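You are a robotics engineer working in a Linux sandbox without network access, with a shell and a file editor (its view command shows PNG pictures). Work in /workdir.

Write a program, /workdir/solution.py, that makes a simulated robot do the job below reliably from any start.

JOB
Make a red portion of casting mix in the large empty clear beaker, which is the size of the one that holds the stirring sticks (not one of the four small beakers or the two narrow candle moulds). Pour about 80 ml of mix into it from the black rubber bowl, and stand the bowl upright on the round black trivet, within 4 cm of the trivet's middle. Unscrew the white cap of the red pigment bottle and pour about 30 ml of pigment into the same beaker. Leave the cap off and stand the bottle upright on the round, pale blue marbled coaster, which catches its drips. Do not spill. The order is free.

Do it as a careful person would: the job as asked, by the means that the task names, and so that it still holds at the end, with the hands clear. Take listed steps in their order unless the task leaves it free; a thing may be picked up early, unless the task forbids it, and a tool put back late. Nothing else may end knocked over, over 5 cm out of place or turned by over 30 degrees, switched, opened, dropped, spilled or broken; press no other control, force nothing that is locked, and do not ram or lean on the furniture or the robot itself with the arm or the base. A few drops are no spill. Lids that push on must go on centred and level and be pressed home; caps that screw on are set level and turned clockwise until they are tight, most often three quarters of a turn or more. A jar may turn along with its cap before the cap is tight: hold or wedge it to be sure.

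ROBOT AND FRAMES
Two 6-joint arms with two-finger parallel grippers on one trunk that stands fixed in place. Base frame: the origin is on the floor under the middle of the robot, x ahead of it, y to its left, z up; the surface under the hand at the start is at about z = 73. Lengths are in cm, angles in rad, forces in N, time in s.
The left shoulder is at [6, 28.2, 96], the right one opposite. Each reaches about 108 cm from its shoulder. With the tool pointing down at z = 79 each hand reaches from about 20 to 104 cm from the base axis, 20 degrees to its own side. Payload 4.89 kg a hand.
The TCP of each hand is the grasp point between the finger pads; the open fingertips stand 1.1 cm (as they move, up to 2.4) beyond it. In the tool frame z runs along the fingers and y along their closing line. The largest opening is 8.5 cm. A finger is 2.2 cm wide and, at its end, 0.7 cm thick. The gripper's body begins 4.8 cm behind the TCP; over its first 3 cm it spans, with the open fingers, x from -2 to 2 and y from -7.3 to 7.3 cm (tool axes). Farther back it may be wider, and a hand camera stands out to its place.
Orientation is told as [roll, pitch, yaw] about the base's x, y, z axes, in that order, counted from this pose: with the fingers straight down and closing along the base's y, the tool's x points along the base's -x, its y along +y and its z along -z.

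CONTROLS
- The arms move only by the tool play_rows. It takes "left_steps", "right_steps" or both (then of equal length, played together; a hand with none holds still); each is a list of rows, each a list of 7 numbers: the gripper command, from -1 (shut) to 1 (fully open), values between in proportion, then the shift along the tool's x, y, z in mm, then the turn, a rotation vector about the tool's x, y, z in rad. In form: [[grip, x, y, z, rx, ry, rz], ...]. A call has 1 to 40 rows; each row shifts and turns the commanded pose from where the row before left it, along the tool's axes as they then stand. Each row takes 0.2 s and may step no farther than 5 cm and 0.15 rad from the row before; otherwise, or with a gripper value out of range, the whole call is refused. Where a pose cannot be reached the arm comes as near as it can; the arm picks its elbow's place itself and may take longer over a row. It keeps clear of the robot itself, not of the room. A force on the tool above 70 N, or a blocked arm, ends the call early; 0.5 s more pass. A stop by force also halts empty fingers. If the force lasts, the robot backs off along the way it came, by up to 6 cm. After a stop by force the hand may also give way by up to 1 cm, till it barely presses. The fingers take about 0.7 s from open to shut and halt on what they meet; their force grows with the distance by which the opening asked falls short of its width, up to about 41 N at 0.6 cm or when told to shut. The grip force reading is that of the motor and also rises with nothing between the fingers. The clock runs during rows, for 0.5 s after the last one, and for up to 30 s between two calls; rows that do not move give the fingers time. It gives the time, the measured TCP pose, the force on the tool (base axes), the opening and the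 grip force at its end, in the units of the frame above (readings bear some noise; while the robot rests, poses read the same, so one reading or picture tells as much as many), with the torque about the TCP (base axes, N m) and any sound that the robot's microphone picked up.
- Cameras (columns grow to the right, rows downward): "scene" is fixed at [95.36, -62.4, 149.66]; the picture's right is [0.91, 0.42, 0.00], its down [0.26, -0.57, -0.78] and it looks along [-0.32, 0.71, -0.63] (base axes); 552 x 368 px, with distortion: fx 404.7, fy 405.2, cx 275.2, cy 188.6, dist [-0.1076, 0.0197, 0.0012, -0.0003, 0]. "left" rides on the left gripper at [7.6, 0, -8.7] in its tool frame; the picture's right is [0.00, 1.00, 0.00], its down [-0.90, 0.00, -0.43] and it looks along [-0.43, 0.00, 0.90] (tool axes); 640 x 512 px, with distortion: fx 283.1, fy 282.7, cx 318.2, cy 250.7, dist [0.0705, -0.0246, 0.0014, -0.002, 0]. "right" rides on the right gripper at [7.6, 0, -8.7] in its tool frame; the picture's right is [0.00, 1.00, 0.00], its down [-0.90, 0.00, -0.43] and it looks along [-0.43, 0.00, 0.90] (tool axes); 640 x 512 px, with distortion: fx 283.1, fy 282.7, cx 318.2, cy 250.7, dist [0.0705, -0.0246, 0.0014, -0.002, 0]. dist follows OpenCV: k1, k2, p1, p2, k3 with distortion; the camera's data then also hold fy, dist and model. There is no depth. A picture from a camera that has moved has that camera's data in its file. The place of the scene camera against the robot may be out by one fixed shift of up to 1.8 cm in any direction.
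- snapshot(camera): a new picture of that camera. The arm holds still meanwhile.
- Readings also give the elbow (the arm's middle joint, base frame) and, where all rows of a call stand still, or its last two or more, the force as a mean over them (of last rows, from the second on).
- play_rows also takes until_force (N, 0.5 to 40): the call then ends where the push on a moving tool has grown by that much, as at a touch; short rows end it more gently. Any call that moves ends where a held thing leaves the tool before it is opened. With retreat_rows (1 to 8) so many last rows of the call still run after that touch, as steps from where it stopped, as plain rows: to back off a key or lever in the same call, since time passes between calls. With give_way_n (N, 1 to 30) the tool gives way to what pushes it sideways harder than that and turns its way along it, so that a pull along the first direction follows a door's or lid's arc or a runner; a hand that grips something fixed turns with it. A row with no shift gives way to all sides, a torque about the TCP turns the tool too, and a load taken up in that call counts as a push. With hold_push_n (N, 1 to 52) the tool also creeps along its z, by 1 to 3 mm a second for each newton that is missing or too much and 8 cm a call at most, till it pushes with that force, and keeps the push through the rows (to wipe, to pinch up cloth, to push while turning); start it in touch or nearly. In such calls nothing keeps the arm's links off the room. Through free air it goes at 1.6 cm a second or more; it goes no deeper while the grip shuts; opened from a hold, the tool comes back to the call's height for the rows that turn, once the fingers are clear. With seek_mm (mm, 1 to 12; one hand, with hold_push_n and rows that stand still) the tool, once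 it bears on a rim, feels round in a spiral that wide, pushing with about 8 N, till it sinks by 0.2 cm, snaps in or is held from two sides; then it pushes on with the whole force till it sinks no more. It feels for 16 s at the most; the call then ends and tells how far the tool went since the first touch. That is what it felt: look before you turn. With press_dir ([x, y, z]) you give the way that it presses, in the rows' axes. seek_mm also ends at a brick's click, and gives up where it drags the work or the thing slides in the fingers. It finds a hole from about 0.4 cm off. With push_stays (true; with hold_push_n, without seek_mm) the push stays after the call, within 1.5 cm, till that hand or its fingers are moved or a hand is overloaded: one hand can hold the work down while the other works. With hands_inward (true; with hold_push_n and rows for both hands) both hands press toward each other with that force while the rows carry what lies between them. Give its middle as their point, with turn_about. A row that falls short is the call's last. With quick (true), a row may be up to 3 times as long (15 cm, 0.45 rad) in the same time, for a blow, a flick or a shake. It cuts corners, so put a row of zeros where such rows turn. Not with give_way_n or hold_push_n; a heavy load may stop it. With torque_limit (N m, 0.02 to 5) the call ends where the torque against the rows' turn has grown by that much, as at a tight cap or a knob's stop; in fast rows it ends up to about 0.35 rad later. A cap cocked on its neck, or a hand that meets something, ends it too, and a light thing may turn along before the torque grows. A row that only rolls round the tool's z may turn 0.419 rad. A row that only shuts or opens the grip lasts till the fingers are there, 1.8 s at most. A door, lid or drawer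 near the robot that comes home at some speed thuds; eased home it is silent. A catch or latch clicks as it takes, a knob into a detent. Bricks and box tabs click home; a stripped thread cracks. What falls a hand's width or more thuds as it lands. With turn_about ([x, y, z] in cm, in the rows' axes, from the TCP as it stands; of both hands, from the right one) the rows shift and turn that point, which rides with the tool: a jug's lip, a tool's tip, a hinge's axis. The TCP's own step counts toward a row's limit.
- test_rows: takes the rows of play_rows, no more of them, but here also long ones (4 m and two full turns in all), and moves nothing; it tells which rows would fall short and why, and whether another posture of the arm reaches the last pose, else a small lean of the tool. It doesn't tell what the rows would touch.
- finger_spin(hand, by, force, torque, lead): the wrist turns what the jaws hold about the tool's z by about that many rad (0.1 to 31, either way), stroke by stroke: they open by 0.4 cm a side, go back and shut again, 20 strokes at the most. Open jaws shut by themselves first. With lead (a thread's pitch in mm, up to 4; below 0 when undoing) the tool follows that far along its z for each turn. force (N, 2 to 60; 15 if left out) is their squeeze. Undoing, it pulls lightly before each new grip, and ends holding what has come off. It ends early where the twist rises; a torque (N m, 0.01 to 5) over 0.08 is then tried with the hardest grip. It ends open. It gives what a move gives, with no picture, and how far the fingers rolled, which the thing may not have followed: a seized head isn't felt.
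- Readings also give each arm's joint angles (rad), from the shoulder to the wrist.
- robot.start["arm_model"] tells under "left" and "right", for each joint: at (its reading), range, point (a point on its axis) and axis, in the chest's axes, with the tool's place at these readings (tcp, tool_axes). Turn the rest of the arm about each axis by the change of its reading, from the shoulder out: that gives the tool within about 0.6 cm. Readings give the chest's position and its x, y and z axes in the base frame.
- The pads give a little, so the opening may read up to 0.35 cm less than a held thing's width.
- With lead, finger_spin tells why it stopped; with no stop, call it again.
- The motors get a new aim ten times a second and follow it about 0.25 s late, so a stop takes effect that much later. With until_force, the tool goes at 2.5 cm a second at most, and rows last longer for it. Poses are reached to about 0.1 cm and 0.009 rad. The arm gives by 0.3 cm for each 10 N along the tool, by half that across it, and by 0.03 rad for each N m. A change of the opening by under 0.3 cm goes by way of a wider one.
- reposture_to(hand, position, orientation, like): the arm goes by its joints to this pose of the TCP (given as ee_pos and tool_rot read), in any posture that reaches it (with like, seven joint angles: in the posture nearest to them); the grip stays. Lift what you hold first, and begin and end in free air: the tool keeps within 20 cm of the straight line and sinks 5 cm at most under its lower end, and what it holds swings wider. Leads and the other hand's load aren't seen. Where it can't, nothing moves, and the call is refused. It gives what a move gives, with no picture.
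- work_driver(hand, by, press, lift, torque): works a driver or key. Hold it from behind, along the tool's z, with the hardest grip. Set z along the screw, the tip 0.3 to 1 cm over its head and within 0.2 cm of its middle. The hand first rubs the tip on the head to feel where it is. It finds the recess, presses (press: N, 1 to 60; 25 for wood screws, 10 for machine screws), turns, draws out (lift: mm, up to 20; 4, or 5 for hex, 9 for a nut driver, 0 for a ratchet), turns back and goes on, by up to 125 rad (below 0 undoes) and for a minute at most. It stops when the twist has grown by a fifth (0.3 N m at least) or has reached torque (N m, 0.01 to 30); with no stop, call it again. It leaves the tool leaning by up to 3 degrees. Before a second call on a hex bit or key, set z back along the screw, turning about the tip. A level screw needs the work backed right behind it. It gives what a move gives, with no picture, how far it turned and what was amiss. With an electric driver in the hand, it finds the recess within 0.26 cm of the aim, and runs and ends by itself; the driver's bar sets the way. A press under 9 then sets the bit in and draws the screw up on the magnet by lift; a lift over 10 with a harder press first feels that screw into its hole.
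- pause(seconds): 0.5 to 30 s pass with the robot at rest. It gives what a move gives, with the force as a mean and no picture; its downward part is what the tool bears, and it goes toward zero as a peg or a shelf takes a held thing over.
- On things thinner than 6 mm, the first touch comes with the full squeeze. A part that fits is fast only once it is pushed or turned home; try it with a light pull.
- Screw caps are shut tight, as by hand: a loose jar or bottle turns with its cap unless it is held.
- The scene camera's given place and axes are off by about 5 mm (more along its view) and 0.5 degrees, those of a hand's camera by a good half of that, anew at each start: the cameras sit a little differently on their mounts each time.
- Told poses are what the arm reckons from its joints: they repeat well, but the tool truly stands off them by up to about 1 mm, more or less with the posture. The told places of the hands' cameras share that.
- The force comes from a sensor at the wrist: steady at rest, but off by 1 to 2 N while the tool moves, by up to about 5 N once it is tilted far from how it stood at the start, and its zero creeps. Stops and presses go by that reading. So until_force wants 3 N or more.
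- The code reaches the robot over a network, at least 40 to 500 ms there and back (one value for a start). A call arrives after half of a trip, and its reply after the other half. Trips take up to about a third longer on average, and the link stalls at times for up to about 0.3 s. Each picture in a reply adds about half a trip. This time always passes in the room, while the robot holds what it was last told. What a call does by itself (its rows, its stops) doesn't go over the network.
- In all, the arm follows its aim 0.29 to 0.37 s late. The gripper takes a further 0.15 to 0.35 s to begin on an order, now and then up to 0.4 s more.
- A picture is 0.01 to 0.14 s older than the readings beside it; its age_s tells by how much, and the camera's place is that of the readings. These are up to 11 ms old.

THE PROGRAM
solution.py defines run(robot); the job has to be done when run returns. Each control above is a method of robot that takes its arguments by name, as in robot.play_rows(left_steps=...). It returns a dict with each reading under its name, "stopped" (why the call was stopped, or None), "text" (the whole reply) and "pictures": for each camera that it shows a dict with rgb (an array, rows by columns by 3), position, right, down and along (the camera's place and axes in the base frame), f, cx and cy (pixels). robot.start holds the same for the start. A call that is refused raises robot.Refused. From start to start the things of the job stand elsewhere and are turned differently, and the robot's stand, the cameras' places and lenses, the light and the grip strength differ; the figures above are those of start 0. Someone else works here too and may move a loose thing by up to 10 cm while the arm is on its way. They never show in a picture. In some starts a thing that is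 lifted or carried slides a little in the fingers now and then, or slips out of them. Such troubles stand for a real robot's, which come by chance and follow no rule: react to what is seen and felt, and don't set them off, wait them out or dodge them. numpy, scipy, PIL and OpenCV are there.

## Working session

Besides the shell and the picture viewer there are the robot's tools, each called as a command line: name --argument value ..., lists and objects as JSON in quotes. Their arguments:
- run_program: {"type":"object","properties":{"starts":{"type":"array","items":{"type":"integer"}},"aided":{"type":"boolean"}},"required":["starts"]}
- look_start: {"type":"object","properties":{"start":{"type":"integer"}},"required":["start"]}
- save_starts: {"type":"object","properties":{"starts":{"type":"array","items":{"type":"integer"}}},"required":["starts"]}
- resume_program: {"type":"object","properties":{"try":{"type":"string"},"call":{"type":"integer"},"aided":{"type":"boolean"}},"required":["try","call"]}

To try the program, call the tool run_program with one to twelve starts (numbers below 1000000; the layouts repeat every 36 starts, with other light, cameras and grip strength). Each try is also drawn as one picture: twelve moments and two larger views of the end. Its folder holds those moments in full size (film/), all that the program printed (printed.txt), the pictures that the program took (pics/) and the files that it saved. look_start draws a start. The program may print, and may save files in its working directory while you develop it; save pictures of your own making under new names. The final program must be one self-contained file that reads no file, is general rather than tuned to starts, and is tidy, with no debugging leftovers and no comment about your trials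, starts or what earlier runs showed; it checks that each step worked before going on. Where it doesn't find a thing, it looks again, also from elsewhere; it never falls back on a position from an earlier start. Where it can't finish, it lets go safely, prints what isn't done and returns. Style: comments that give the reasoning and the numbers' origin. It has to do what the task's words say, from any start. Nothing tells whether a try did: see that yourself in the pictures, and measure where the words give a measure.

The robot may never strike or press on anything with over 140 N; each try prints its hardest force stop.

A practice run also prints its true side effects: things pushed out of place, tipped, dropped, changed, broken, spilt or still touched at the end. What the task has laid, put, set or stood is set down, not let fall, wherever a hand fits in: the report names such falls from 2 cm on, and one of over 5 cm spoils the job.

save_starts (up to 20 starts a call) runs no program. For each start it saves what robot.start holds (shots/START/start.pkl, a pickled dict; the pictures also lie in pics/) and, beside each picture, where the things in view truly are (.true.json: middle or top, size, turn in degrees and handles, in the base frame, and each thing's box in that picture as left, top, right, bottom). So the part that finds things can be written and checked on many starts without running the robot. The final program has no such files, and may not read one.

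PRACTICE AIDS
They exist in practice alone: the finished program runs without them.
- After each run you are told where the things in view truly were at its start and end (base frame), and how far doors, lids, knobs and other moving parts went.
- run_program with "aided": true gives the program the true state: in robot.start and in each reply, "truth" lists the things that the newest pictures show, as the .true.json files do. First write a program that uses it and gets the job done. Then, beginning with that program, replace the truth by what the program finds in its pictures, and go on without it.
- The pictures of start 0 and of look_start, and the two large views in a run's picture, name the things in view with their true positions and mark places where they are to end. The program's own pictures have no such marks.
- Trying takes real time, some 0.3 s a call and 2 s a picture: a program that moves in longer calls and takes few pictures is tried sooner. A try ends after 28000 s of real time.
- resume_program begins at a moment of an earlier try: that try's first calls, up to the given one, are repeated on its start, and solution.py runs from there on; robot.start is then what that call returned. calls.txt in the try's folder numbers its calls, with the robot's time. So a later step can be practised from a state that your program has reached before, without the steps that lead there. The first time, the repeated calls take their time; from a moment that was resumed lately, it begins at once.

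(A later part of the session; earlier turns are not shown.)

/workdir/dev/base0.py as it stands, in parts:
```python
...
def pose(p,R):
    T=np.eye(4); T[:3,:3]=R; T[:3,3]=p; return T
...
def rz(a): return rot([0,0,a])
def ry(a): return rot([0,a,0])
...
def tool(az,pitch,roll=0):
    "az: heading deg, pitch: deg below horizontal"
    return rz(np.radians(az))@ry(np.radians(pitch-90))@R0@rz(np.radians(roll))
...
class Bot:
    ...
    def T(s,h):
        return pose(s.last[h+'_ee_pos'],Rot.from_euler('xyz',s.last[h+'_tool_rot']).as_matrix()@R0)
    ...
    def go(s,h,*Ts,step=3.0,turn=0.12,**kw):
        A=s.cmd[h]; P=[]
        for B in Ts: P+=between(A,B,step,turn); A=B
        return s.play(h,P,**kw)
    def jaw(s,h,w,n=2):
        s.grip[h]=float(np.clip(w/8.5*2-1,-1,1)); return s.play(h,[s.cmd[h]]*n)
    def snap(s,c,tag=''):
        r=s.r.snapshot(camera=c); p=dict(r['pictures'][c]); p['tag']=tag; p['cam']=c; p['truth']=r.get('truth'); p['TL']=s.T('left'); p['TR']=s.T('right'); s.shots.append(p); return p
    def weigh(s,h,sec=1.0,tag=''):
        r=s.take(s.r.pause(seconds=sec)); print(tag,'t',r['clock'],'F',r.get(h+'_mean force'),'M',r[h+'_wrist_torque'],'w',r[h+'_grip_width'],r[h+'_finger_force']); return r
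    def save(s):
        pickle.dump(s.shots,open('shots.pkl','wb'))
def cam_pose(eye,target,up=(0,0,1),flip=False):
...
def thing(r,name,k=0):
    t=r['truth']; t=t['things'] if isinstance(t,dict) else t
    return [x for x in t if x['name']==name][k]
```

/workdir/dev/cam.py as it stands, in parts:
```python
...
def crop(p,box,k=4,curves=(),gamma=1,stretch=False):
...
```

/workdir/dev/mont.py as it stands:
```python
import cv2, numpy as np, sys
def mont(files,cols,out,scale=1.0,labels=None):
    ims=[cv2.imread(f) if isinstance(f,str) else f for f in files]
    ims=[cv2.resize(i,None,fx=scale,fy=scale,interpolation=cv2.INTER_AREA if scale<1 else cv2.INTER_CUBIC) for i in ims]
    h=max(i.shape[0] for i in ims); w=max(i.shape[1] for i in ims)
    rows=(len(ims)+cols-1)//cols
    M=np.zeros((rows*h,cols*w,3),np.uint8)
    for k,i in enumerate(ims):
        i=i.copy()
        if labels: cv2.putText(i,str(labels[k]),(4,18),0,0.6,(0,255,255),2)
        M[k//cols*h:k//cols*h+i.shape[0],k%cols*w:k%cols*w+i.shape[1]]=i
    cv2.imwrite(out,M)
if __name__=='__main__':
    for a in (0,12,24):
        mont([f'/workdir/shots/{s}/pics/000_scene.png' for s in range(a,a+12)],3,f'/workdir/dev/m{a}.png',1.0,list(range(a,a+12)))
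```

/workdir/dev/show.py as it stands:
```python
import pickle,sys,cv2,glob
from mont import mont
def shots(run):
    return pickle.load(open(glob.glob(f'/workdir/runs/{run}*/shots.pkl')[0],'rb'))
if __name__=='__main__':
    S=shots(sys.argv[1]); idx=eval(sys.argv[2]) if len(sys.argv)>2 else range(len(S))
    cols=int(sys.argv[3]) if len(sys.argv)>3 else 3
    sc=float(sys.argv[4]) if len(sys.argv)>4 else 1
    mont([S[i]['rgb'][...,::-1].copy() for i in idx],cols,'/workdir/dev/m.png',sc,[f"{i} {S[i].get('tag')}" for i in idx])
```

```bash
cd /workdir/dev; head -16 ../runs/004*/printed.txt | cut -c1-200; python3 -c "
from show import *
S=shots('004')
ims=[S[i]['rgb'][::-1,::-1,::-1][60:380,160:480].copy() for i in [0]+list(range(4,16))+[17,18]]
mont(ims,5,'m.png',1.1,[S[i]['tag'] for i in [0]+list(range(4,16))+[17,18]])
mont([S[i]['rgb'][...,::-1].copy() for i in (2,3,16,19)],2,'m2.png',1)
"
```

```text
free t 10.0 F [0.26, 0.02, -0.1] M [0.04, 0.01, 0.02] w 3.56 0.0
  off right [ 0.02 -0.33 -0.25] 0.025
shut t 15.5 F [4.57, -0.21, 2.86] M [-0.02, -0.71, -0.03] w 0.52 39.2
lifted t 21.2 F [0.21, -0.16, -4.09] M [0.0, 0.28, -0.01] w 0.52 38.9
{'name': 'rubber mixing bowl', 'centre': [81.8, -9.6, 91.6], 'size': [13.2, 13.2, 8.8], 'yaw': -88.0, 'tilt': 5, 'foot_top_z': [86.7, 96.6]}
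  off right [ 0.13 -0.08 -0.1 ] 0.007
  off right [ 0.16 -0.08 -0.05] 0.005
38 t 36.4 F [0.48, 0.32, -3.24] M [-0.06, 0.13, -0.01] w 0.52 38.7
{'name': 'rubber mixing bowl', 'centre': [37.5, 10.7, 86.2], 'size': [13.2, 13.2, 8.8], 'yaw': -89.0, 'tilt': 42, 'foot_top_z': [78.4, 94.0]} [37.97 10.8  86.34  1.  ]
  off right [ 0.15 -0.1  -0.07] 0.006
41 t 40.5 F [0.3, 0.4, -3.12] M [-0.12, 0.06, 0.02] w 0.52 39.5
{'name': 'rubber mixing bowl', 'centre': [37.5, 10.7, 86.6], 'size': [13.2, 13.2, 8.8], 'yaw': -89.0, 'tilt': 46, 'foot_top_z': [78.7, 94.5]} [38.01 10.8  86.75  1.  ]
  off right [ 0.15 -0.07 -0.07] 0.007
44 t 44.6 F [0.3, 0.33, -2.75] M [-0.06, 0.09, -0.01] w 0.52 38.8
{'name': 'rubber mixing bowl', 'centre': [37.6, 10.7, 87.1], 'size': [13.2, 13.2, 8.8], 'yaw': -89.0, 'tilt': 48, 'foot_top_z': [79.1, 95.1]} [38.07 10.8  87.15  1.  ]
  off right [ 0.12 -0.08 -0.09] 0.006
```

View /workdir/dev/m.png

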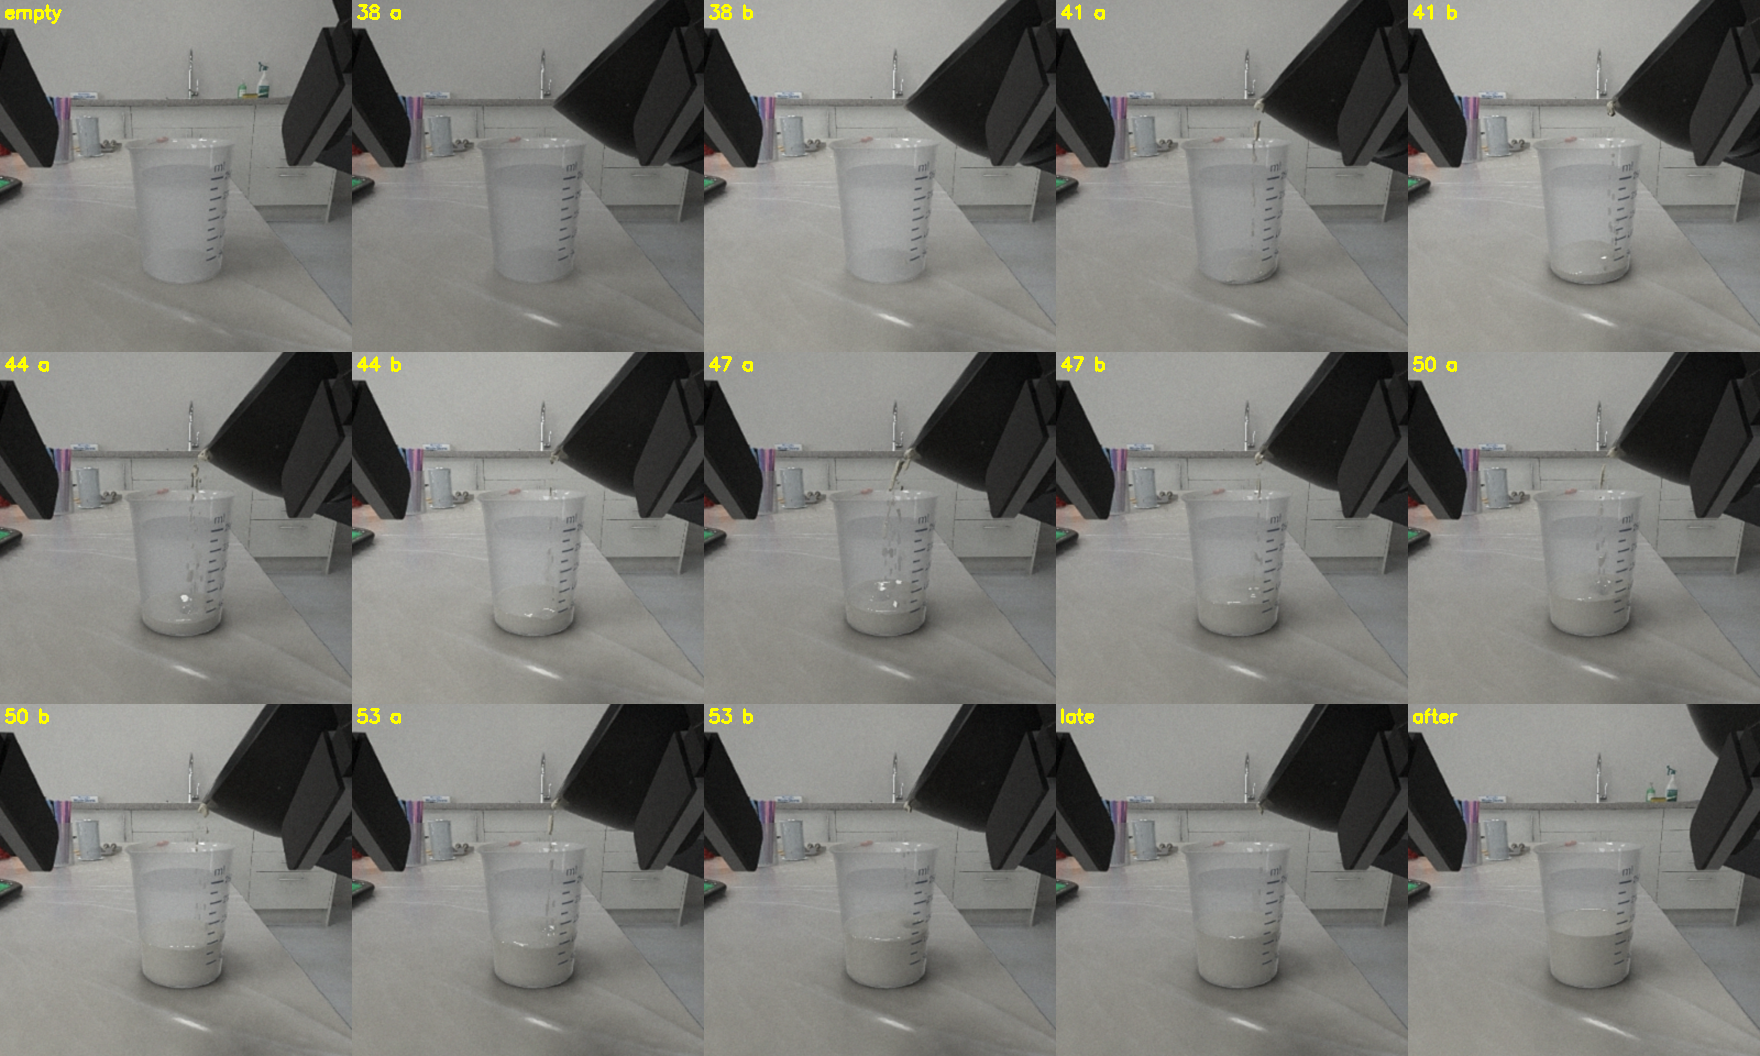

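View /workdir/dev/m2.png

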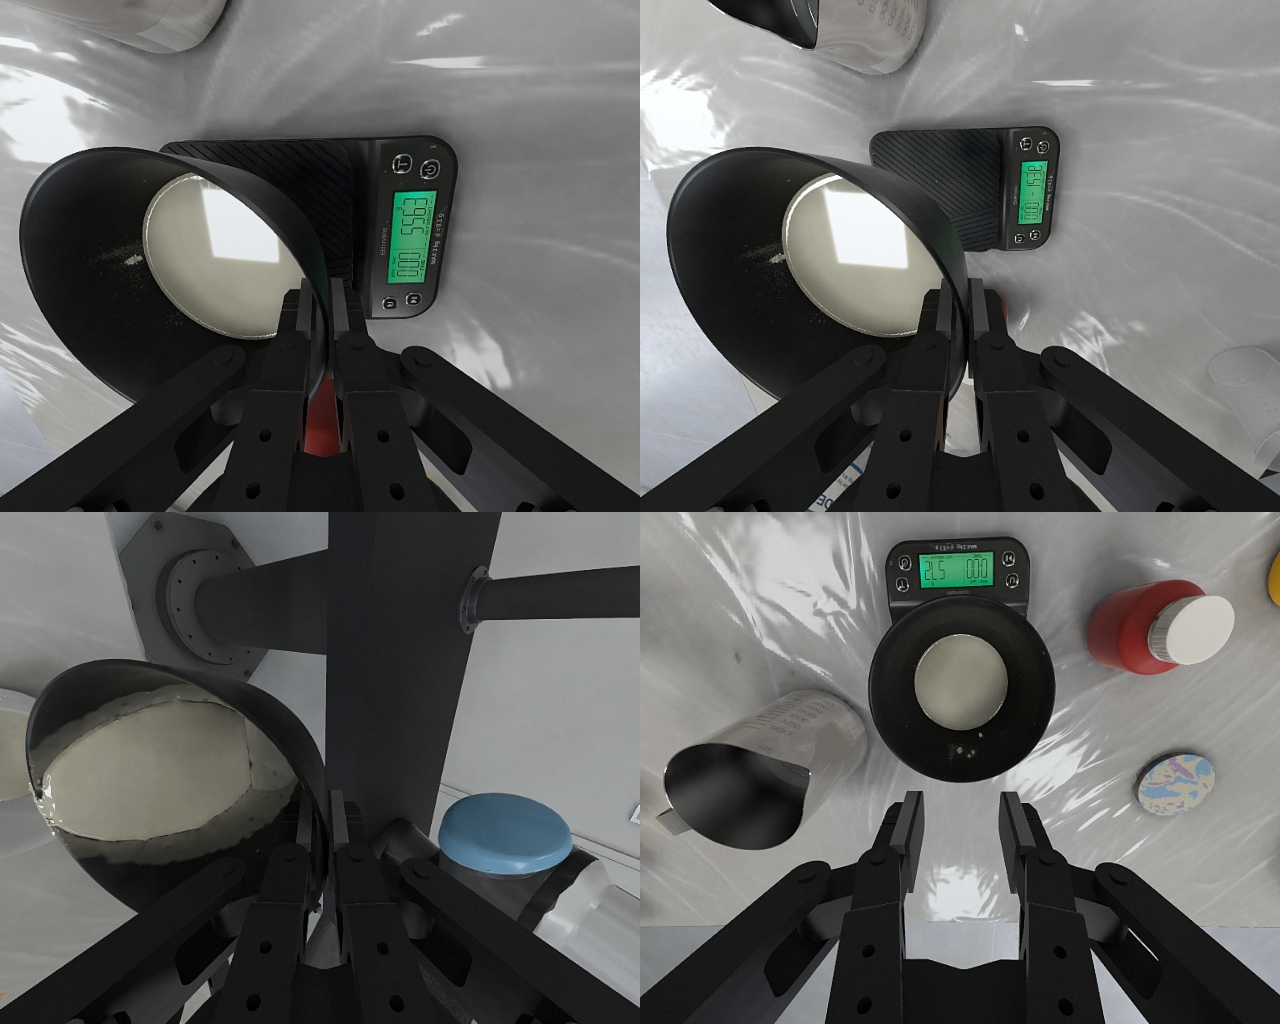

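```bash
cd /workdir/dev; cat > exp/e3.py <<'E'
def run(robot):
    b=Bot(robot)
    P=np.array([77.0,6.2,73.]); az=20
    H=pose(P+rz(np.radians(az))@[-0.5,0,4.8],tool(az,35))
    back=lambda T,d: T@pose([0,0,-d],np.eye(3))
    up=lambda T,d: pose([0,0,d],np.eye(3))@T
    b.go('right',up(back(H,6),15),back(H,6)); b.snap('right','pre'); b.go('right',H,step=1.5); b.snap('right','at')
    b.jaw('right',0,1); b.weigh('right',1,'hold'); b.snap('right','hold'); print(b.last['right_joint angles'])
    C=lambda a: pose(P+[0,0,11.0],tool(az+a,90))
    b.grip['left']=5.6/4.25-1
    b.go('left',up(C(0),15)); b.snap('left','above')
    b.go('left',C(0),step=1.0); b.snap('left','at'); b.weigh('left',1,'capopen'); b.snap('scene')
    for sgn in (1,-1):
        print(robot.test_rows(left_steps=[[b.grip['left'],0,0,0,0,0,sgn*0.1]]*16)['text'])
    def st(tag):
        p=b.snap('scene',tag); print(tag,[(t['name'][:8],t['centre'],t['yaw'],t['tilt']) for t in (thing(p,'red pigment cap'),thing(p,'pigment bottle'))])
    for k in range(12):
        b.go('left',C(-30),turn=0.3)
        b.jaw('left',0,1); b.weigh('left',0.5,'shut')
        r=b.go('left',C(30),turn=0.15); b.weigh('left',0.5,'turned')
        if 'sound' in r['text']: print(r['text'])
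        st(f'stroke{k}')
        b.go('left',up(C(30),0.5),step=0.25); r=b.weigh('left',0.5,'pull'); print(r['right_mean force'],r['left_ee_pos'],r['right_ee_pos'])
        if r['left_mean force'][2]>-2: break
        b.go('left',C(30),step=0.5)
        b.jaw('left',5.6,1)
    b.go('left',up(C(30),10),step=1); b.snap('left','off'); st('off')
    b.save()
E
cat base0.py exp/e3.py > ../solution.py
```

```text
(no output)
```

run_program --starts '[0]' --aided true

```text
start 0: the program ran to its end; ended at 80 s after 66 calls; force stops 0; side effects: red pigment is still touched; red pigment/cap is still touched; picture: runs/005_start0/film.png
truly, at the start (base frame, cm): rubber mixing bowl middle [82.2, -9.6, 80.3], turned -88.0 degrees; large beaker middle [46.7, 10.5, 77.9], turned -138.0 degrees; trivet top [45.7, -23.3, 74.4], turned 38.0 degrees; pigment bottle middle [77.0, 6.2, 78.0], turned -132.0 degrees; blue marbled coaster middle [94.3, 16.6, 73.5], turned 16.0 degrees; blue pigment cap middle [72.5, 31.5, 82.5], turned -95.0 degrees; yellow pigment cap middle [72.0, 21.5, 82.5], turned -80.0 degrees; pigment bottle middle [72.5, 31.5, 78.0], turned -95.0 degrees; trivet middle [45.7, -23.3, 73.7], turned 38.0 degrees; pigment bottle middle [72.0, 21.5, 78.0], turned -80.0 degrees; small beaker middle [70.0, 40.8, 76.7], turned -80.0 degrees; red pigment cap middle [77.0, 6.2, 82.5], turned -132.0 degrees; small beaker middle [79.9, 39.8, 76.7], turned -65.0 degrees; power button middle [71.8, -14.4, 74.8], slid to -0.0 (shut 0.0, open 0.1); tare button middle [73.4, -14.7, 75.1], slid to -0.0 (shut 0.0, open 0.1); small beaker middle [71.1, 48.8, 76.7], turned -105.0 degrees
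truly, at the end (base frame, cm): rubber mixing bowl middle [82.2, -9.6, 80.3], turned -88.0 degrees; large beaker middle [46.7, 10.5, 77.9], turned -138.0 degrees; trivet top [45.7, -23.3, 74.4], turned 38.0 degrees; pigment bottle middle [77.0, 6.2, 78.0], turned -133.0 degrees; blue marbled coaster middle [94.3, 16.6, 73.5], turned 16.0 degrees; red pigment cap middle [77.0, 6.3, 92.8], turned 168.0 degrees; unit button middle [73.1, -5.2, 75.1], slid to -0.0 (shut 0.0, open 0.1); timer button middle [71.5, -5.6, 74.8], slid to -0.0 (shut 0.0, open 0.1); pigment bottle middle [72.0, 21.5, 78.0], turned -80.0 degrees; digital scale middle [79.5, -9.7, 74.3], turned -88.0 degrees; ribbed scale mat middle [82.4, -9.6, 75.8], turned -88.0 degrees; yellow pigment cap middle [72.0, 21.5, 82.5], turned -80.0 degrees; pigment bottle middle [72.5, 31.5, 78.0], turned -95.0 degrees; blue pigment cap middle [72.5, 31.5, 82.5], turned -95.0 degrees; small beaker middle [79.9, 39.8, 76.7], turned -65.0 degrees; steel measuring jug middle [88.8, -27.3, 79.9], turned -66.0 degrees
truly, parts that move: power button slides from 0 (shut) to 1 (open) mm: -0 at the start, -0 to -0 on the way, -0 at the end; tare button slides from 0 (shut) to 1 (open) mm: -0 at the start, -0 to -0 on the way, -0 at the end; unit button slides from 0 (shut) to 1 (open) mm: -0 at the start, -0 to -0 on the way, -0 at the end; timer button slides from 0 (shut) to 1 (open) mm: -0 at the start, -0 to -0 on the way, -0 at the end
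5, -0.11] w 6.76 40.6
[0.468, 1.079, 0.0, 1.477, 3.512, 1.67, 0.066]
capopen t 17.7 F [0.33, 0.23, 0.61] M [-0.04, 0.04, 0.01] w 5.64 0.0
every row is in reach
every row is in reach
shut t 22.4 F [0.05, 0.55, 0.16] M [-0.09, 0.05, 0.0] w 4.12 40.4
turned t 25.6 F [1.39, -2.8, 2.92] M [-0.09, 0.01, -0.06] w 4.12 40.2
stroke0 [('red pigm', [77.0, 6.2, 82.6], -73.0, 0), ('pigment ', [77.0, 6.2, 78.0], -132.0, 0)]
  off left [0.03 0.01 0.23] 0.008
pull t 27.9 F [0.61, -2.27, -4.83] M [-0.14, -0.11, 0.01] w 4.12 40.1
[-0.16, 3.4, 2.26] [77.0, 6.17, 84.29] [76.54, 6.09, 77.96]
  off left [ 0.06 -0.04 -0.14] 0.006
shut t 34.7 F [0.39, 0.05, 0.34] M [-0.1, 0.03, -0.01] w 4.16 40.1
  off left [ 0.05 -0.03 -0.16] 0.006
turned t 37.9 F [1.14, -2.62, 2.59] M [-0.28, -0.06, -0.06] w 4.16 40.8
stroke1 [('red pigm', [77.0, 6.2, 82.7], -12.0, 0), ('pigment ', [77.0, 6.2, 78.0], -132.0, 0)]
  off left [ 0.08 -0.05  0.17] 0.005
pull t 40.1 F [1.24, -1.6, -6.21] M [-0.26, -0.05, 0.01] w 4.16 40.8
[-0.91, 3.0, 3.28] [76.99, 6.12, 84.38] [76.52, 6.06, 78.04]
  off left [ 0.06  0.   -0.15] 0.005
shut t 46.9 F [0.25, -0.39, 2.85] M [-0.11, 0.03, 0.03] w 4.12 40.4
  off left [ 0.04 -0.02 -0.18] 0.006
turned t 50.0 F [1.23, -2.47, 2.64] M [-0.24, -0.03, -0.05] w 4.12 40.6
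stroke2 [('red pigm', [77.0, 6.2, 82.8], 48.0, 0), ('pigment ', [77.0, 6.2, 78.0], -132.0, 0)]
  off left [ 0.04 -0.05  0.17] 0.003
pull t 52.3 F [0.89, -2.37, -5.02] M [-0.17, 0.02, -0.02] w 4.12 40.6
[-0.84, 3.58, 2.33] [76.97, 6.18, 84.31] [76.52, 6.08, 77.97]
  off left [ 0.03 -0.01 -0.18] 0.006
shut t 59.1 F [0.09, 0.0, 3.05] M [-0.1, 0.03, 0.02] w 4.12 40.2
  off left [ 0.   -0.01 -0.16] 0.008
turned t 62.2 F [1.92, -2.12, 3.23] M [-0.11, 0.05, -0.06] w 4.12 40.7
stroke3 [('red pigm', [77.0, 6.2, 82.8], 108.0, 0), ('pigment ', [77.0, 6.2, 78.0], -132.0, 0)]
  off left [ 0.05 -0.    0.19] 0.008
pull t 64.5 F [1.05, -0.79, -6.1] M [-0.08, 0.01, -0.03] w 4.12 40.8
[-0.88, 1.89, 2.87] [76.99, 6.15, 84.34] [76.54, 6.02, 78.0]
  off left [ 0.03 -0.01 -0.18] 0.008
shut t 71.6 F [0.59, 0.17, 0.33] M [-0.05, 0.04, -0.03] w 4.16 40.7
turned t 74.7 F [0.32, -0.49, 2.97] M [-0.03, 0.06, -0.03] w 4.16 40.6
stroke4 [('red pigm', [77.0, 6.2, 82.8], 168.0, 0), ('pigment ', [77.0, 6.2, 78.0], -133.0, 0)]
pull t 77.0 F [0.24, 0.29, -0.26] M [-0.07, 0.03, -0.02] w 4.16 40.6
[0.16, 1.42, -0.76] [76.97, 6.17, 84.55] [76.53, 6.02, 77.81]
off [('red pigm', [77.0, 6.3, 92.8], 168.0, 0), ('pigment ', [77.0, 6.2, 78.0], -133.0, 0)]
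```

```bash
cd /workdir/dev; cut -c1-400 ../runs/005*/printed.txt | head -60
```

```text
hold t 9.4 F [0.14, 1.08, -0.35] M [-0.08, 0.05, -0.11] w 6.76 40.6
[0.468, 1.079, 0.0, 1.477, 3.512, 1.67, 0.066]
capopen t 17.7 F [0.33, 0.23, 0.61] M [-0.04, 0.04, 0.01] w 5.64 0.0
every row is in reach
every row is in reach
shut t 22.4 F [0.05, 0.55, 0.16] M [-0.09, 0.05, 0.0] w 4.12 40.4
turned t 25.6 F [1.39, -2.8, 2.92] M [-0.09, 0.01, -0.06] w 4.12 40.2
stroke0 [('red pigm', [77.0, 6.2, 82.6], -73.0, 0), ('pigment ', [77.0, 6.2, 78.0], -132.0, 0)]
  off left [0.03 0.01 0.23] 0.008
pull t 27.9 F [0.61, -2.27, -4.83] M [-0.14, -0.11, 0.01] w 4.12 40.1
[-0.16, 3.4, 2.26] [77.0, 6.17, 84.29] [76.54, 6.09, 77.96]
  off left [ 0.06 -0.04 -0.14] 0.006
shut t 34.7 F [0.39, 0.05, 0.34] M [-0.1, 0.03, -0.01] w 4.16 40.1
  off left [ 0.05 -0.03 -0.16] 0.006
turned t 37.9 F [1.14, -2.62, 2.59] M [-0.28, -0.06, -0.06] w 4.16 40.8
stroke1 [('red pigm', [77.0, 6.2, 82.7], -12.0, 0), ('pigment ', [77.0, 6.2, 78.0], -132.0, 0)]
  off left [ 0.08 -0.05  0.17] 0.005
pull t 40.1 F [1.24, -1.6, -6.21] M [-0.26, -0.05, 0.01] w 4.16 40.8
[-0.91, 3.0, 3.28] [76.99, 6.12, 84.38] [76.52, 6.06, 78.04]
  off left [ 0.06  0.   -0.15] 0.005
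shut t 46.9 F [0.25, -0.39, 2.85] M [-0.11, 0.03, 0.03] w 4.12 40.4
  off left [ 0.04 -0.02 -0.18] 0.006
turned t 50.0 F [1.23, -2.47, 2.64] M [-0.24, -0.03, -0.05] w 4.12 40.6
stroke2 [('red pigm', [77.0, 6.2, 82.8], 48.0, 0), ('pigment ', [77.0, 6.2, 78.0], -132.0, 0)]
  off left [ 0.04 -0.05  0.17] 0.003
pull t 52.3 F [0.89, -2.37, -5.02] M [-0.17, 0.02, -0.02] w 4.12 40.6
[-0.84, 3.58, 2.33] [76.97, 6.18, 84.31] [76.52, 6.08, 77.97]
  off left [ 0.03 -0.01 -0.18] 0.006
shut t 59.1 F [0.09, 0.0, 3.05] M [-0.1, 0.03, 0.02] w 4.12 40.2
  off left [ 0.   -0.01 -0.16] 0.008
turned t 62.2 F [1.92, -2.12, 3.23] M [-0.11, 0.05, -0.06] w 4.12 40.7
stroke3 [('red pigm', [77.0, 6.2, 82.8], 108.0, 0), ('pigment ', [77.0, 6.2, 78.0], -132.0, 0)]
  off left [ 0.05 -0.    0.19] 0.008
pull t 64.5 F [1.05, -0.79, -6.1] M [-0.08, 0.01, -0.03] w 4.12 40.8
[-0.88, 1.89, 2.87] [76.99, 6.15, 84.34] [76.54, 6.02, 78.0]
  off left [ 0.03 -0.01 -0.18] 0.008
shut t 71.6 F [0.59, 0.17, 0.33] M [-0.05, 0.04, -0.03] w 4.16 40.7
turned t 74.7 F [0.32, -0.49, 2.97] M [-0.03, 0.06, -0.03] w 4.16 40.6
stroke4 [('red pigm', [77.0, 6.2, 82.8], 168.0, 0), ('pigment ', [77.0, 6.2, 78.0], -133.0, 0)]
pull t 77.0 F [0.24, 0.29, -0.26] M [-0.07, 0.03, -0.02] w 4.16 40.6
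[0.16, 1.42, -0.76] [76.97, 6.17, 84.55] [76.53, 6.02, 77.81]
off [('red pigm', [77.0, 6.3, 92.8], 168.0, 0), ('pigment ', [77.0, 6.2, 78.0], -133.0, 0)]
```

```bash
cd /workdir/dev; cat > exp/e4.py <<'E'
def run(robot):
    b=Bot(robot)
    back=lambda T,d: T@pose([0,0,-d],np.eye(3))
    up=lambda T,d: pose([0,0,d],np.eye(3))@T
    P=np.array([77.0,6.2,73.]); K=np.array([47.03,10.8,73])
    C=pose([58,30,75.3],tool(0,90))
    b.go('left',up(C,18),up(C,1.2)); r=b.go('left',up(C,-0.5),step=0.2,until_force=3); print(r['left_ee_pos'])
    b.jaw('left',5.6,1); b.go('left',up(C,22)); p=b.snap('left','cap'); print(thing(p,'red pigment cap'))
    b.jaw('right',8.5,1); H=b.cmd['right']; b.go('right',back(H,6),up(back(H,6),18))
    b.go('right',pose(P+[7,0,14],tool(0,90))); b.snap('right','in bottle')
    b.go('right',pose(P+[4,0,14],tool(0,90))); b.snap('right','in bottle')
    b.go('right',pose(P+[4,0,24],tool(0,90)))
    B=np.array([82.2,-9.6,75.9]); Tb=pose(B,np.eye(3))
    G=pose([-6.25,0,7.75],ry(np.radians(-6))@tool(90,90))
    b.go('left',cam_pose([47,33,88],[47,10.8,77]))
    b.grip['right']=3.5/4.25-1
    b.go('right',back(Tb@G,12)); b.go('right',Tb@G,step=1.5)
    b.jaw('right',0,1); b.weigh('right',1,'shut')
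    b.go('right',up(Tb@G,12),step=1.0); p=b.snap('right','lifted'); print(thing(p,'rubber mixing bowl'))
    lip=np.array([6.45,0,8.75])
    def at(deg,back=1.0,h=2.7):
        R=ry(np.radians(deg)); return pose(K+[-back,0,9.8+h]-R@lip,R)
    b.go('right',at(0,5,14)@G,step=2)
    b.go('right',at(0,6,5)@G,at(30,2.5,4.5)@G,at(38)@G,step=1.5,turn=0.05); b.snap('left','empty'); b.snap('right','38'); b.weigh('right',2,'38')
    b.go('right',at(52)@G,step=0.5,turn=0.01); b.weigh('right',3,'52');  b.weigh('right',1,'52'); p=b.snap('left','52'); b.snap('right','52'); print(thing(p,'rubber mixing bowl'))
    b.go('right',at(38)@G,step=0.5,turn=0.04); b.weigh('right',2,'38'); b.snap('left','after')
    b.go('right',at(30,2.5,4.5)@G,at(0,6,5)@G,at(0,5,14)@G,step=1.5,turn=0.05)
    b.go('right',up(Tb@G,12),up(Tb@G,1),step=2)
    r=b.go('right',up(Tb@G,-0.5),step=0.2,until_force=3)
    b.jaw('right',3.5,1); b.go('right',back(Tb@G,12)); b.snap('right','scale')
    # steep grasp
    G=pose([-0.3,0,6.2],tool(0,55)); Tp=pose(P,rz(np.radians(20)))
    b.grip['right']=1
    b.go('right',up(back(Tp@G,8),10),back(Tp@G,8)); b.snap('right','pre'); b.go('right',Tp@G,step=1); b.weigh('right',0.5,'at')
    b.jaw('right',0,1); b.weigh('right',1,'hold')
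    b.go('right',up(Tp@G,14),step=1.5); b.weigh('right',2,'lifted'); p=b.snap('right','lifted'); print(thing(p,'pigment bottle'))
    lip=np.array([1.7,0,10.0])
    b.go('right',at(0,8,14)@G,step=2); b.go('right',at(0,8,8)@G,at(40,2,5)@G,step=1.5,turn=0.06)
    b.snap('left','40')
    for d in (48,52,56,60,64,68,72,76):
        b.go('right',at(d,0.8,3.8)@G,step=0.5,turn=0.02); b.weigh('right',2,str(d)); p=b.snap('left',f'{d}'); print(thing(p,'pigment bottle'))
    b.snap('right','tilted'); b.snap('scene')
    b.go('right',at(48,0.8,3.8)@G,turn=0.05); b.weigh('right',2,'48'); b.snap('left','after')
    b.save()
E
cat base0.py exp/e4.py > ../solution.py; tail -3 ../runs/005*/calls.txt
```

```text
64 79.7 s play_rows
65 79.8 s snapshot
66 79.9 s snapshot
```

resume_program --try "005_start0" --call 66 --aided true

```text
start 0: the program ran to its end; ended at 226 s after 79 calls; force stops 0; side effects: red pigment tipped; spilled 138 ml or g; red pigment is still touched; something was spilt; picture: runs/006_start0/film.png
truly, at the start (base frame, cm): rubber mixing bowl middle [82.2, -9.6, 80.3], turned -88.0 degrees; large beaker middle [46.7, 10.5, 77.9], turned -138.0 degrees; trivet top [45.7, -23.3, 74.4], turned 38.0 degrees; pigment bottle middle [77.0, 6.2, 78.0], turned -132.0 degrees; blue marbled coaster middle [94.3, 16.6, 73.5], turned 16.0 degrees; blue pigment cap middle [72.5, 31.5, 82.5], turned -95.0 degrees; yellow pigment cap middle [72.0, 21.5, 82.5], turned -80.0 degrees; pigment bottle middle [72.5, 31.5, 78.0], turned -95.0 degrees; trivet middle [45.7, -23.3, 73.7], turned 38.0 degrees; pigment bottle middle [72.0, 21.5, 78.0], turned -80.0 degrees; small beaker middle [70.0, 40.8, 76.7], turned -80.0 degrees; red pigment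 cap middle [77.0, 6.2, 82.5], turned -132.0 degrees; small beaker middle [79.9, 39.8, 76.7], turned -65.0 degrees; power button middle [71.8, -14.4, 74.8], slid to -0.0 (shut 0.0, open 0.1); tare button middle [73.4, -14.7, 75.1], slid to -0.0 (shut 0.0, open 0.1); small beaker middle [71.1, 48.8, 76.7], turned -105.0 degrees
truly, at the end (base frame, cm): rubber mixing bowl middle [80.9, -9.6, 80.3], turned -88.0 degrees; large beaker middle [43.3, 2.7, 77.9], turned -137.0 degrees; trivet top [45.7, -23.3, 74.4], turned 38.0 degrees; pigment bottle middle [41.6, 10.9, 85.2], turned -142.0 degrees; blue marbled coaster middle [94.3, 16.6, 73.5], turned 16.0 degrees; red pigment cap middle [57.8, 30.0, 73.8], turned 119.0 degrees; yellow pigment cap middle [72.0, 21.5, 82.5], turned -80.0 degrees; pigment bottle middle [72.0, 21.5, 78.0], turned -80.0 degrees; blue pigment cap middle [72.5, 31.5, 82.5], turned -95.0 degrees; pigment bottle middle [72.5, 31.5, 78.0], turned -95.0 degrees; small beaker middle [70.0, 40.8, 76.7], turned -80.0 degrees; timer button middle [71.5, -5.6, 74.8], slid to -0.0 (shut 0.0, open 0.1); unit button middle [73.1, -5.2, 75.1], slid to -0.0 (shut 0.0, open 0.1); trivet middle [45.7, -23.3, 73.7], turned 38.0 degrees; small beaker middle [71.1, 48.8, 76.7], turned -105.0 degrees; small beaker middle [79.9, 39.8, 76.7], turned -65.0 degrees
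truly, parts that move: power button slides from 0 (shut) to 1 (open) mm: -0 at the start, -0 to -0 on the way, -0 at the end; tare button slides from 0 (shut) to 1 (open) mm: -0 at the start, -0 to -0 on the way, -0 at the end; unit button slides from 0 (shut) to 1 (open) mm: -0 at the start, -0 to -0 on the way, -0 at the end; timer button slides from 0 (shut) to 1 (open) mm: -0 at the start, -0 to -0 on the way, -0 at the end
 0.04, 0.01] w 8.52 0.1
  off right [-0.   -0.01  0.04] 0.014
hold t 172.2 F [-0.02, 0.33, -0.1] M [0.03, -0.01, 0.0] w 6.76 40.7
  off right [-0.1  -0.04  0.15] 0.014
lifted t 177.5 F [0.25, 0.19, -2.43] M [0.03, 0.0, 0.01] w 6.76 41.0
{'name': 'pigment bottle', 'centre': [77.1, 6.2, 92.0], 'size': [6.8, 6.8, 10.0], 'yaw': -132.0, 'tilt': 0, 'foot_top_z': [87.0, 97.0]}
  off right [-0.47  0.12 -0.36] 0.017
  off right [-0.07  0.1  -0.48] 0.011
  off right [-0.    0.12 -0.44] 0.009
48 t 191.0 F [0.26, 0.02, -1.54] M [-0.01, 0.01, -0.01] w 6.76 40.7
{'name': 'pigment bottle', 'centre': [41.5, 10.9, 85.0], 'size': [6.8, 6.8, 10.0], 'yaw': -142.0, 'tilt': 48, 'foot_top_z': [78.3, 91.8]}
  off right [-0.01  0.1  -0.5 ] 0.014
52 t 195.2 F [0.38, 0.21, -1.38] M [-0.06, 0.04, 0.0] w 6.76 41.1
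{'name': 'pigment bottle', 'centre': [41.4, 10.9, 85.4], 'size': [6.8, 6.8, 10.0], 'yaw': -140.0, 'tilt': 52, 'foot_top_z': [78.7, 92.1]}
  off right [ 0.04  0.13 -0.51] 0.009
56 t 199.4 F [0.41, 0.33, -1.46] M [-0.09, 0.01, 0.01] w 6.76 40.5
{'name': 'pigment bottle', 'centre': [41.3, 10.9, 85.7], 'size': [6.8, 6.8, 10.0], 'yaw': -137.0, 'tilt': 56, 'foot_top_z': [79.2, 92.3]}
  off right [ 0.03  0.09 -0.54] 0.013
60 t 203.6 F [0.55, 0.34, -1.38] M [-0.11, 0.04, 0.02] w 6.76 41.3
{'name': 'pigment bottle', 'centre': [41.2, 10.9, 86.1], 'size': [6.8, 6.8, 10.0], 'yaw': -133.0, 'tilt': 60, 'foot_top_z': [79.7, 92.6]}
  off right [ 0.07  0.1  -0.48] 0.011
64 t 207.8 F [0.71, 0.31, -1.35] M [-0.1, -0.01, 0.03] w 6.76 40.8
{'name': 'pigment bottle', 'centre': [41.2, 10.9, 86.5], 'size': [6.8, 6.8, 10.0], 'yaw': -130.0, 'tilt': 64, 'foot_top_z': [80.2, 92.8]}
  off right [ 0.1   0.13 -0.51] 0.012
68 t 211.9 F [0.39, 0.26, -1.06] M [-0.06, -0.07, -0.01] w 6.76 40.1
{'name': 'pigment bottle', 'centre': [41.2, 10.9, 86.9], 'size': [6.8, 6.8, 10.0], 'yaw': -125.0, 'tilt': 68, 'foot_top_z': [80.7, 93.0]}
  off right [ 0.14  0.13 -0.49] 0.012
72 t 216.1 F [0.71, 0.49, -1.11] M [-0.16, -0.05, 0.05] w 6.76 40.3
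{'name': 'pigment bottle', 'centre': [41.2, 10.9, 87.2], 'size': [6.8, 6.8, 10.0], 'yaw': -120.0, 'tilt': 72, 'foot_top_z': [81.3, 93.1]}
  off right [ 0.18  0.1  -0.5 ] 0.014
76 t 220.3 F [0.6, 0.63, -0.88] M [-0.14, -0.06, 0.04] w 6.76 40.5
{'name': 'pigment bottle', 'centre': [41.2, 10.9, 87.6], 'size': [6.8, 6.8, 10.0], 'yaw': -114.0, 'tilt': 76, 'foot_top_z': [82.0, 93.3]}
  off right [-0.06  0.14 -0.6 ] 0.01
48 t 225.9 F [0.43, 0.08, -1.1] M [-0.03, 0.03, -0.01] w 6.76 40.8
```

```bash
cd /workdir/dev; cut -c1-300 ../runs/006*/printed.txt | head -32; cat ../runs/006*/calls.txt | sed -n '60,112p' | tr '\n' ';'; python3 -c "
from show import *
S=shots('006')
for i,p in enumerate(S): print(i,p['tag'],[t['centre'] for t in p['truth'] if t['name']=='large beaker'])
"; python3 show.py 006 "[1,2,3,4,6,9,10,11,20]" 3 0.85
```

```text
  off left [ 0.14 -0.04 -0.09] 0.007
STOPPED stopped in row 9 (left hand): the force on the tool changed by as much as was asked; the commanded pose now lies on the row's line, as far along as the tool got
[57.89, 29.95, 75.26]
{'name': 'red pigment cap', 'centre': [57.8, 30.0, 73.8], 'size': [4.2, 4.2, 1.6], 'yaw': 119.0, 'tilt': 0, 'foot_top_z': [73.0, 74.6]}
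  off right [ 0.2  -0.13  0.11] 0.009
  off right [ 0.18 -0.12  0.05] 0.008
  off right [ 0.02 -0.27 -0.32] 0.033
shut t 112.1 F [2.96, 0.19, 6.92] M [0.04, -0.97, 0.0] w 0.6 40.0
  off right [0.07 0.14 0.12] 0.003
{'name': 'rubber mixing bowl', 'centre': [81.4, -9.7, 91.3], 'size': [13.2, 13.2, 8.8], 'yaw': -88.0, 'tilt': 9, 'foot_top_z': [85.9, 96.6]}
  off right [0.1  0.08 0.3 ] 0.002
  off right [ 0.11 -0.06  0.2 ] 0.008
38 t 128.9 F [0.21, 0.48, -2.81] M [-0.12, 0.1, 0.02] w 0.52 38.8
  off right [ 0.09 -0.06  0.3 ] 0.005
52 t 138.2 F [0.41, 0.8, -1.17] M [-0.12, 0.07, 0.04] w 0.52 38.7
52 t 139.8 F [0.51, 0.8, -1.08] M [-0.14, 0.01, 0.07] w 0.52 38.5
{'name': 'rubber mixing bowl', 'centre': [37.4, 10.7, 87.6], 'size': [13.2, 13.2, 8.8], 'yaw': -89.0, 'tilt': 60, 'foot_top_z': [79.5, 95.7]}
  off right [ 0.14 -0.06  0.31] 0.002
38 t 144.7 F [0.42, 0.6, -0.83] M [-0.1, 0.01, 0.04] w 0.52 39.2
  off right [0.08 0.1  0.33] 0.003
  off right [ 0.01  0.14 -0.1 ] 0.015
STOPPED stopped in row 3 (right hand): the force on the tool changed by as much as was asked; the commanded pose now lies on the row's line, as far along as the tool got
  off right [-0.04 -0.09  0.02] 0.013
  off right [-0.02 -0.2   0.02] 0.007
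  off right [-0.14 -0.03  0.01] 0.014
  off right [-0.02 -0.01  0.05] 0.014
at t 168.5 F [0.09, 0.27, -0.26] M [0.01, 0.04, 0.01] w 8.52 0.1
  off right [-0.   -0.01  0.04] 0.014
hold t 172.2 F [-0.02, 0.33, -0.1] M [0.03, -0.01, 0.0] w 6.76 40.7
  off right [-0.1  -0.04  0.15] 0.014
lifted t 177.5 F [0.25, 0.19, -2.43] M [0.03, 0.0, 0.01] w 6.76 41.0
{'name': 'pigment bottle', 'centre': [77.1, 6.2, 92.0], 'size': [6.8, 6.8, 10.0], 'yaw': -132.0, 'tilt': 0, 'foot_top_z': [87.0, 97.0]}
60 74.7 s pause;61 74.8 s snapshot;62 75.9 s play_rows;63 77.0 s pause;64 79.7 s play_rows;65 79.8 s snapshot;66 79.9 s snapshot;67 84.0 s play_rows;68 86.5 s play_rows;69 87.8 s play_rows;70 90.1 s play_rows;71 90.2 s snapshot;72 91.5 s play_rows;73 93.8 s play_rows;74 96.6 s play_rows;75 96.6 s snapshot;76 97.6 s play_rows;77 97.7 s snapshot;78 99.7 s play_rows;79 103.2 s play_rows;80 106.7 s play_rows;81 109.0 s play_rows;82 110.5 s play_rows;83 112.1 s pause;84 115.2 s play_rows;85 115.3 s snapshot;86 121.3 s play_rows;87 126.2 s play_rows;88 126.2 s snapshot;89 126.3 s snapshot;90 128.9 s pause;91 134.7 s play_rows;92 138.2 s pause;93 139.8 s pause;94 139.8 s snapshot;95 139.9 s snapshot;96 142.1 s play_rows;97 144.7 s pause;98 144.7 s snapshot;99 149.7 s play_rows;100 156.8 s play_rows;101 158.0 s play_rows;102 159.5 s play_rows;103 161.0 s play_rows;104 161.1 s snapshot;105 165.0 s play_rows;106 165.1 s snapshot;107 167.4 s play_rows;108 168.5 s pause;109 170.7 s play_rows;110 172.2 s pause;111 175.0 s play_rows;112 177.5 s pause;0 cap [[46.7, 10.5, 77.9]]
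1 in bottle [[46.7, 10.5, 77.9]]
2 in bottle [[46.7, 10.5, 77.9]]
3 lifted [[43.3, 2.7, 77.9]]
4 empty [[43.3, 2.7, 77.9]]
5 38 [[43.3, 2.7, 77.9]]
6 52 [[43.3, 2.7, 77.9]]
7 52 [[43.3, 2.7, 77.9]]
8 after [[43.3, 2.7, 77.9]]
9 scale [[43.3, 2.7, 77.9]]
10 pre [[43.3, 2.7, 77.9]]
11 lifted [[43.3, 2.7, 77.9]]
12 40 [[43.3, 2.7, 77.9]]
13 48 [[43.3, 2.7, 77.9]]
14 52 [[43.3, 2.7, 77.9]]
15 56 [[43.3, 2.7, 77.9]]
16 60 [[43.3, 2.7, 77.9]]
17 64 [[43.3, 2.7, 77.9]]
18 68 [[43.3, 2.7, 77.9]]
19 72 [[43.3, 2.7, 77.9]]
20 76 [[43.3, 2.7, 77.9]]
21 tilted [[43.3, 2.7, 77.9]]
22  [[43.3, 2.7, 77.9]]
23 after [[43.3, 2.7, 77.9]]
```

View /workdir/dev/m.png

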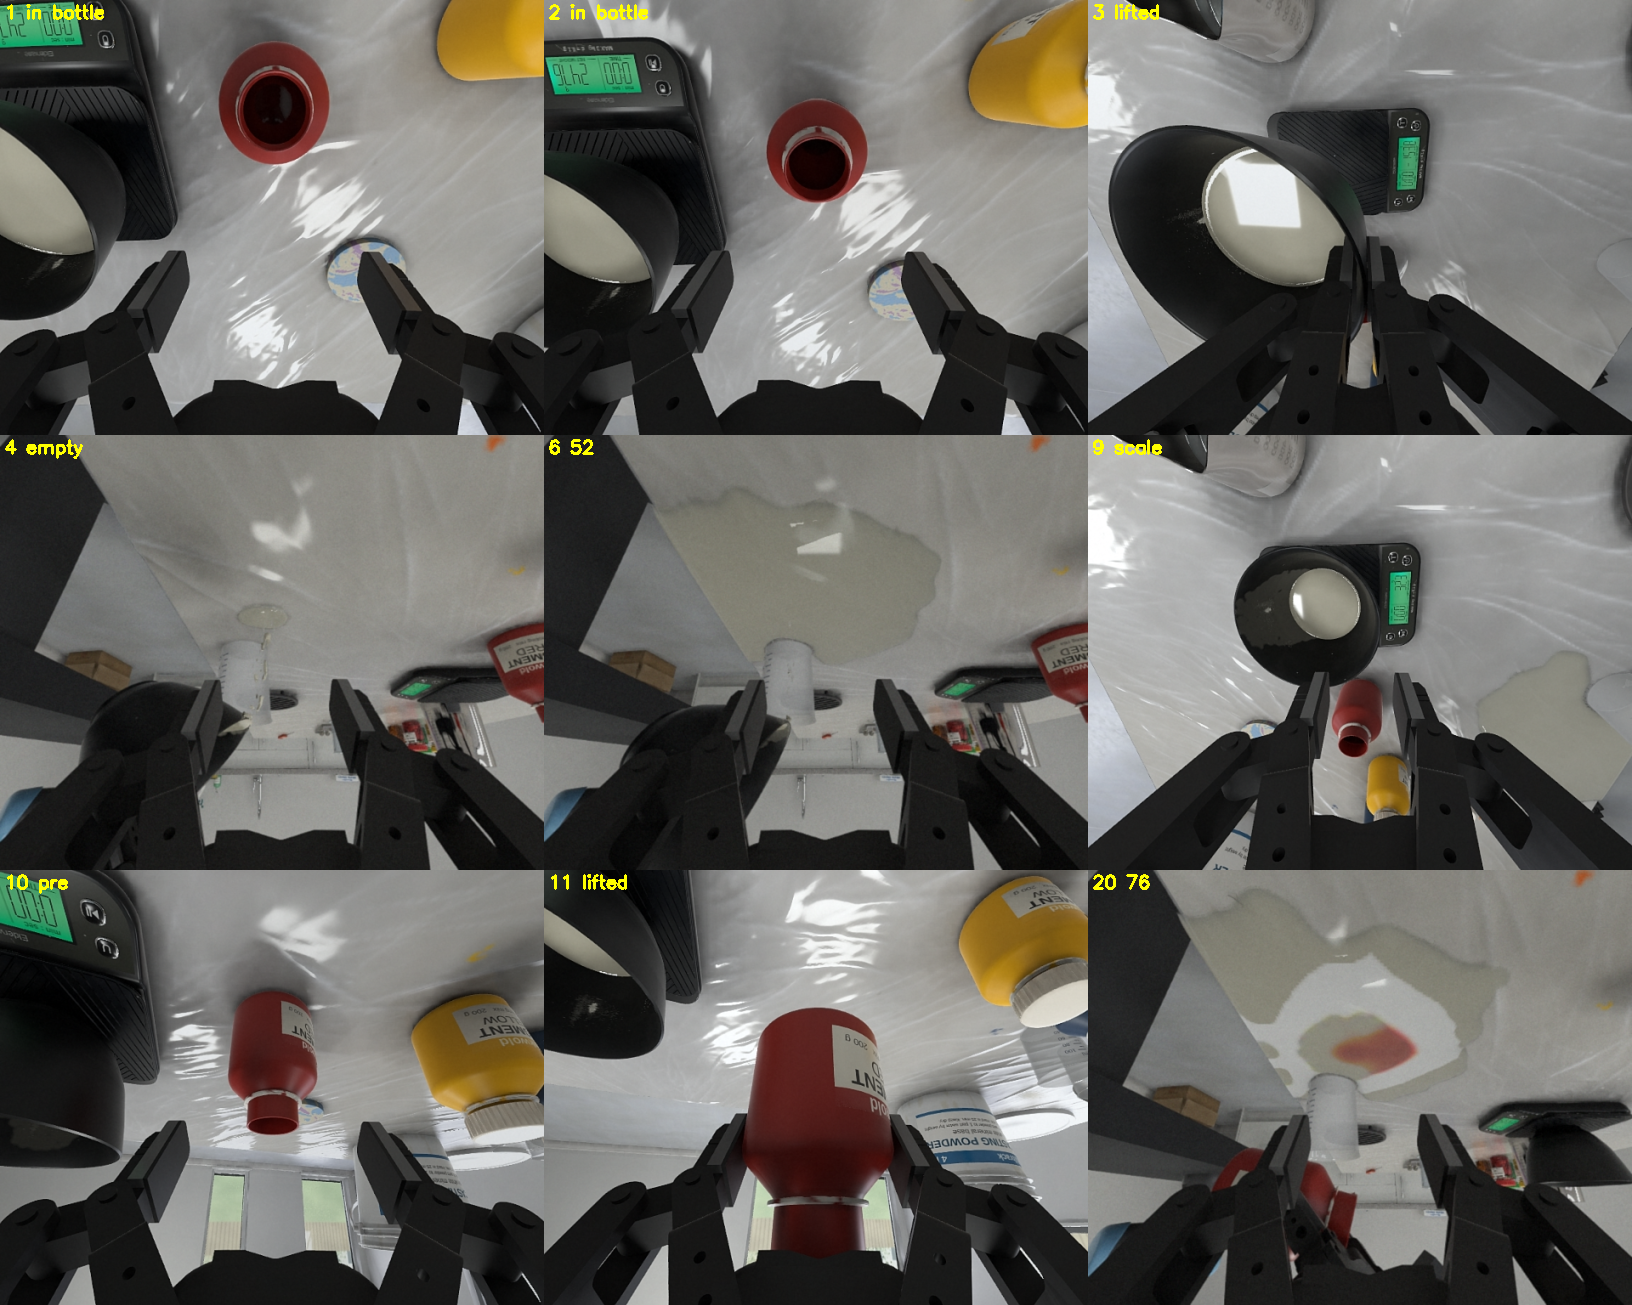

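```bash
cd /workdir/dev; cat > t2.py <<'E'
from cam import *; from show import *
S=shots('006')
ims=[S[i]['rgb'][150:440,180:420,::-1][::-1,::-1].copy() for i in (15,16,17,18,19,20,23)]
mont(ims,7,'m2.png',1,[S[i]['tag'] for i in (15,16,17,18,19,20,23)])
S=shots('004'); K=(47.03,10.8)
ims=[crop(S[i],(260,170,380,325),7,[],1,True)[::-1,::-1] for i in (0,18)]
mont(ims,2,'m.png')
E
python3 t2.py
```

```text
(no output)
```

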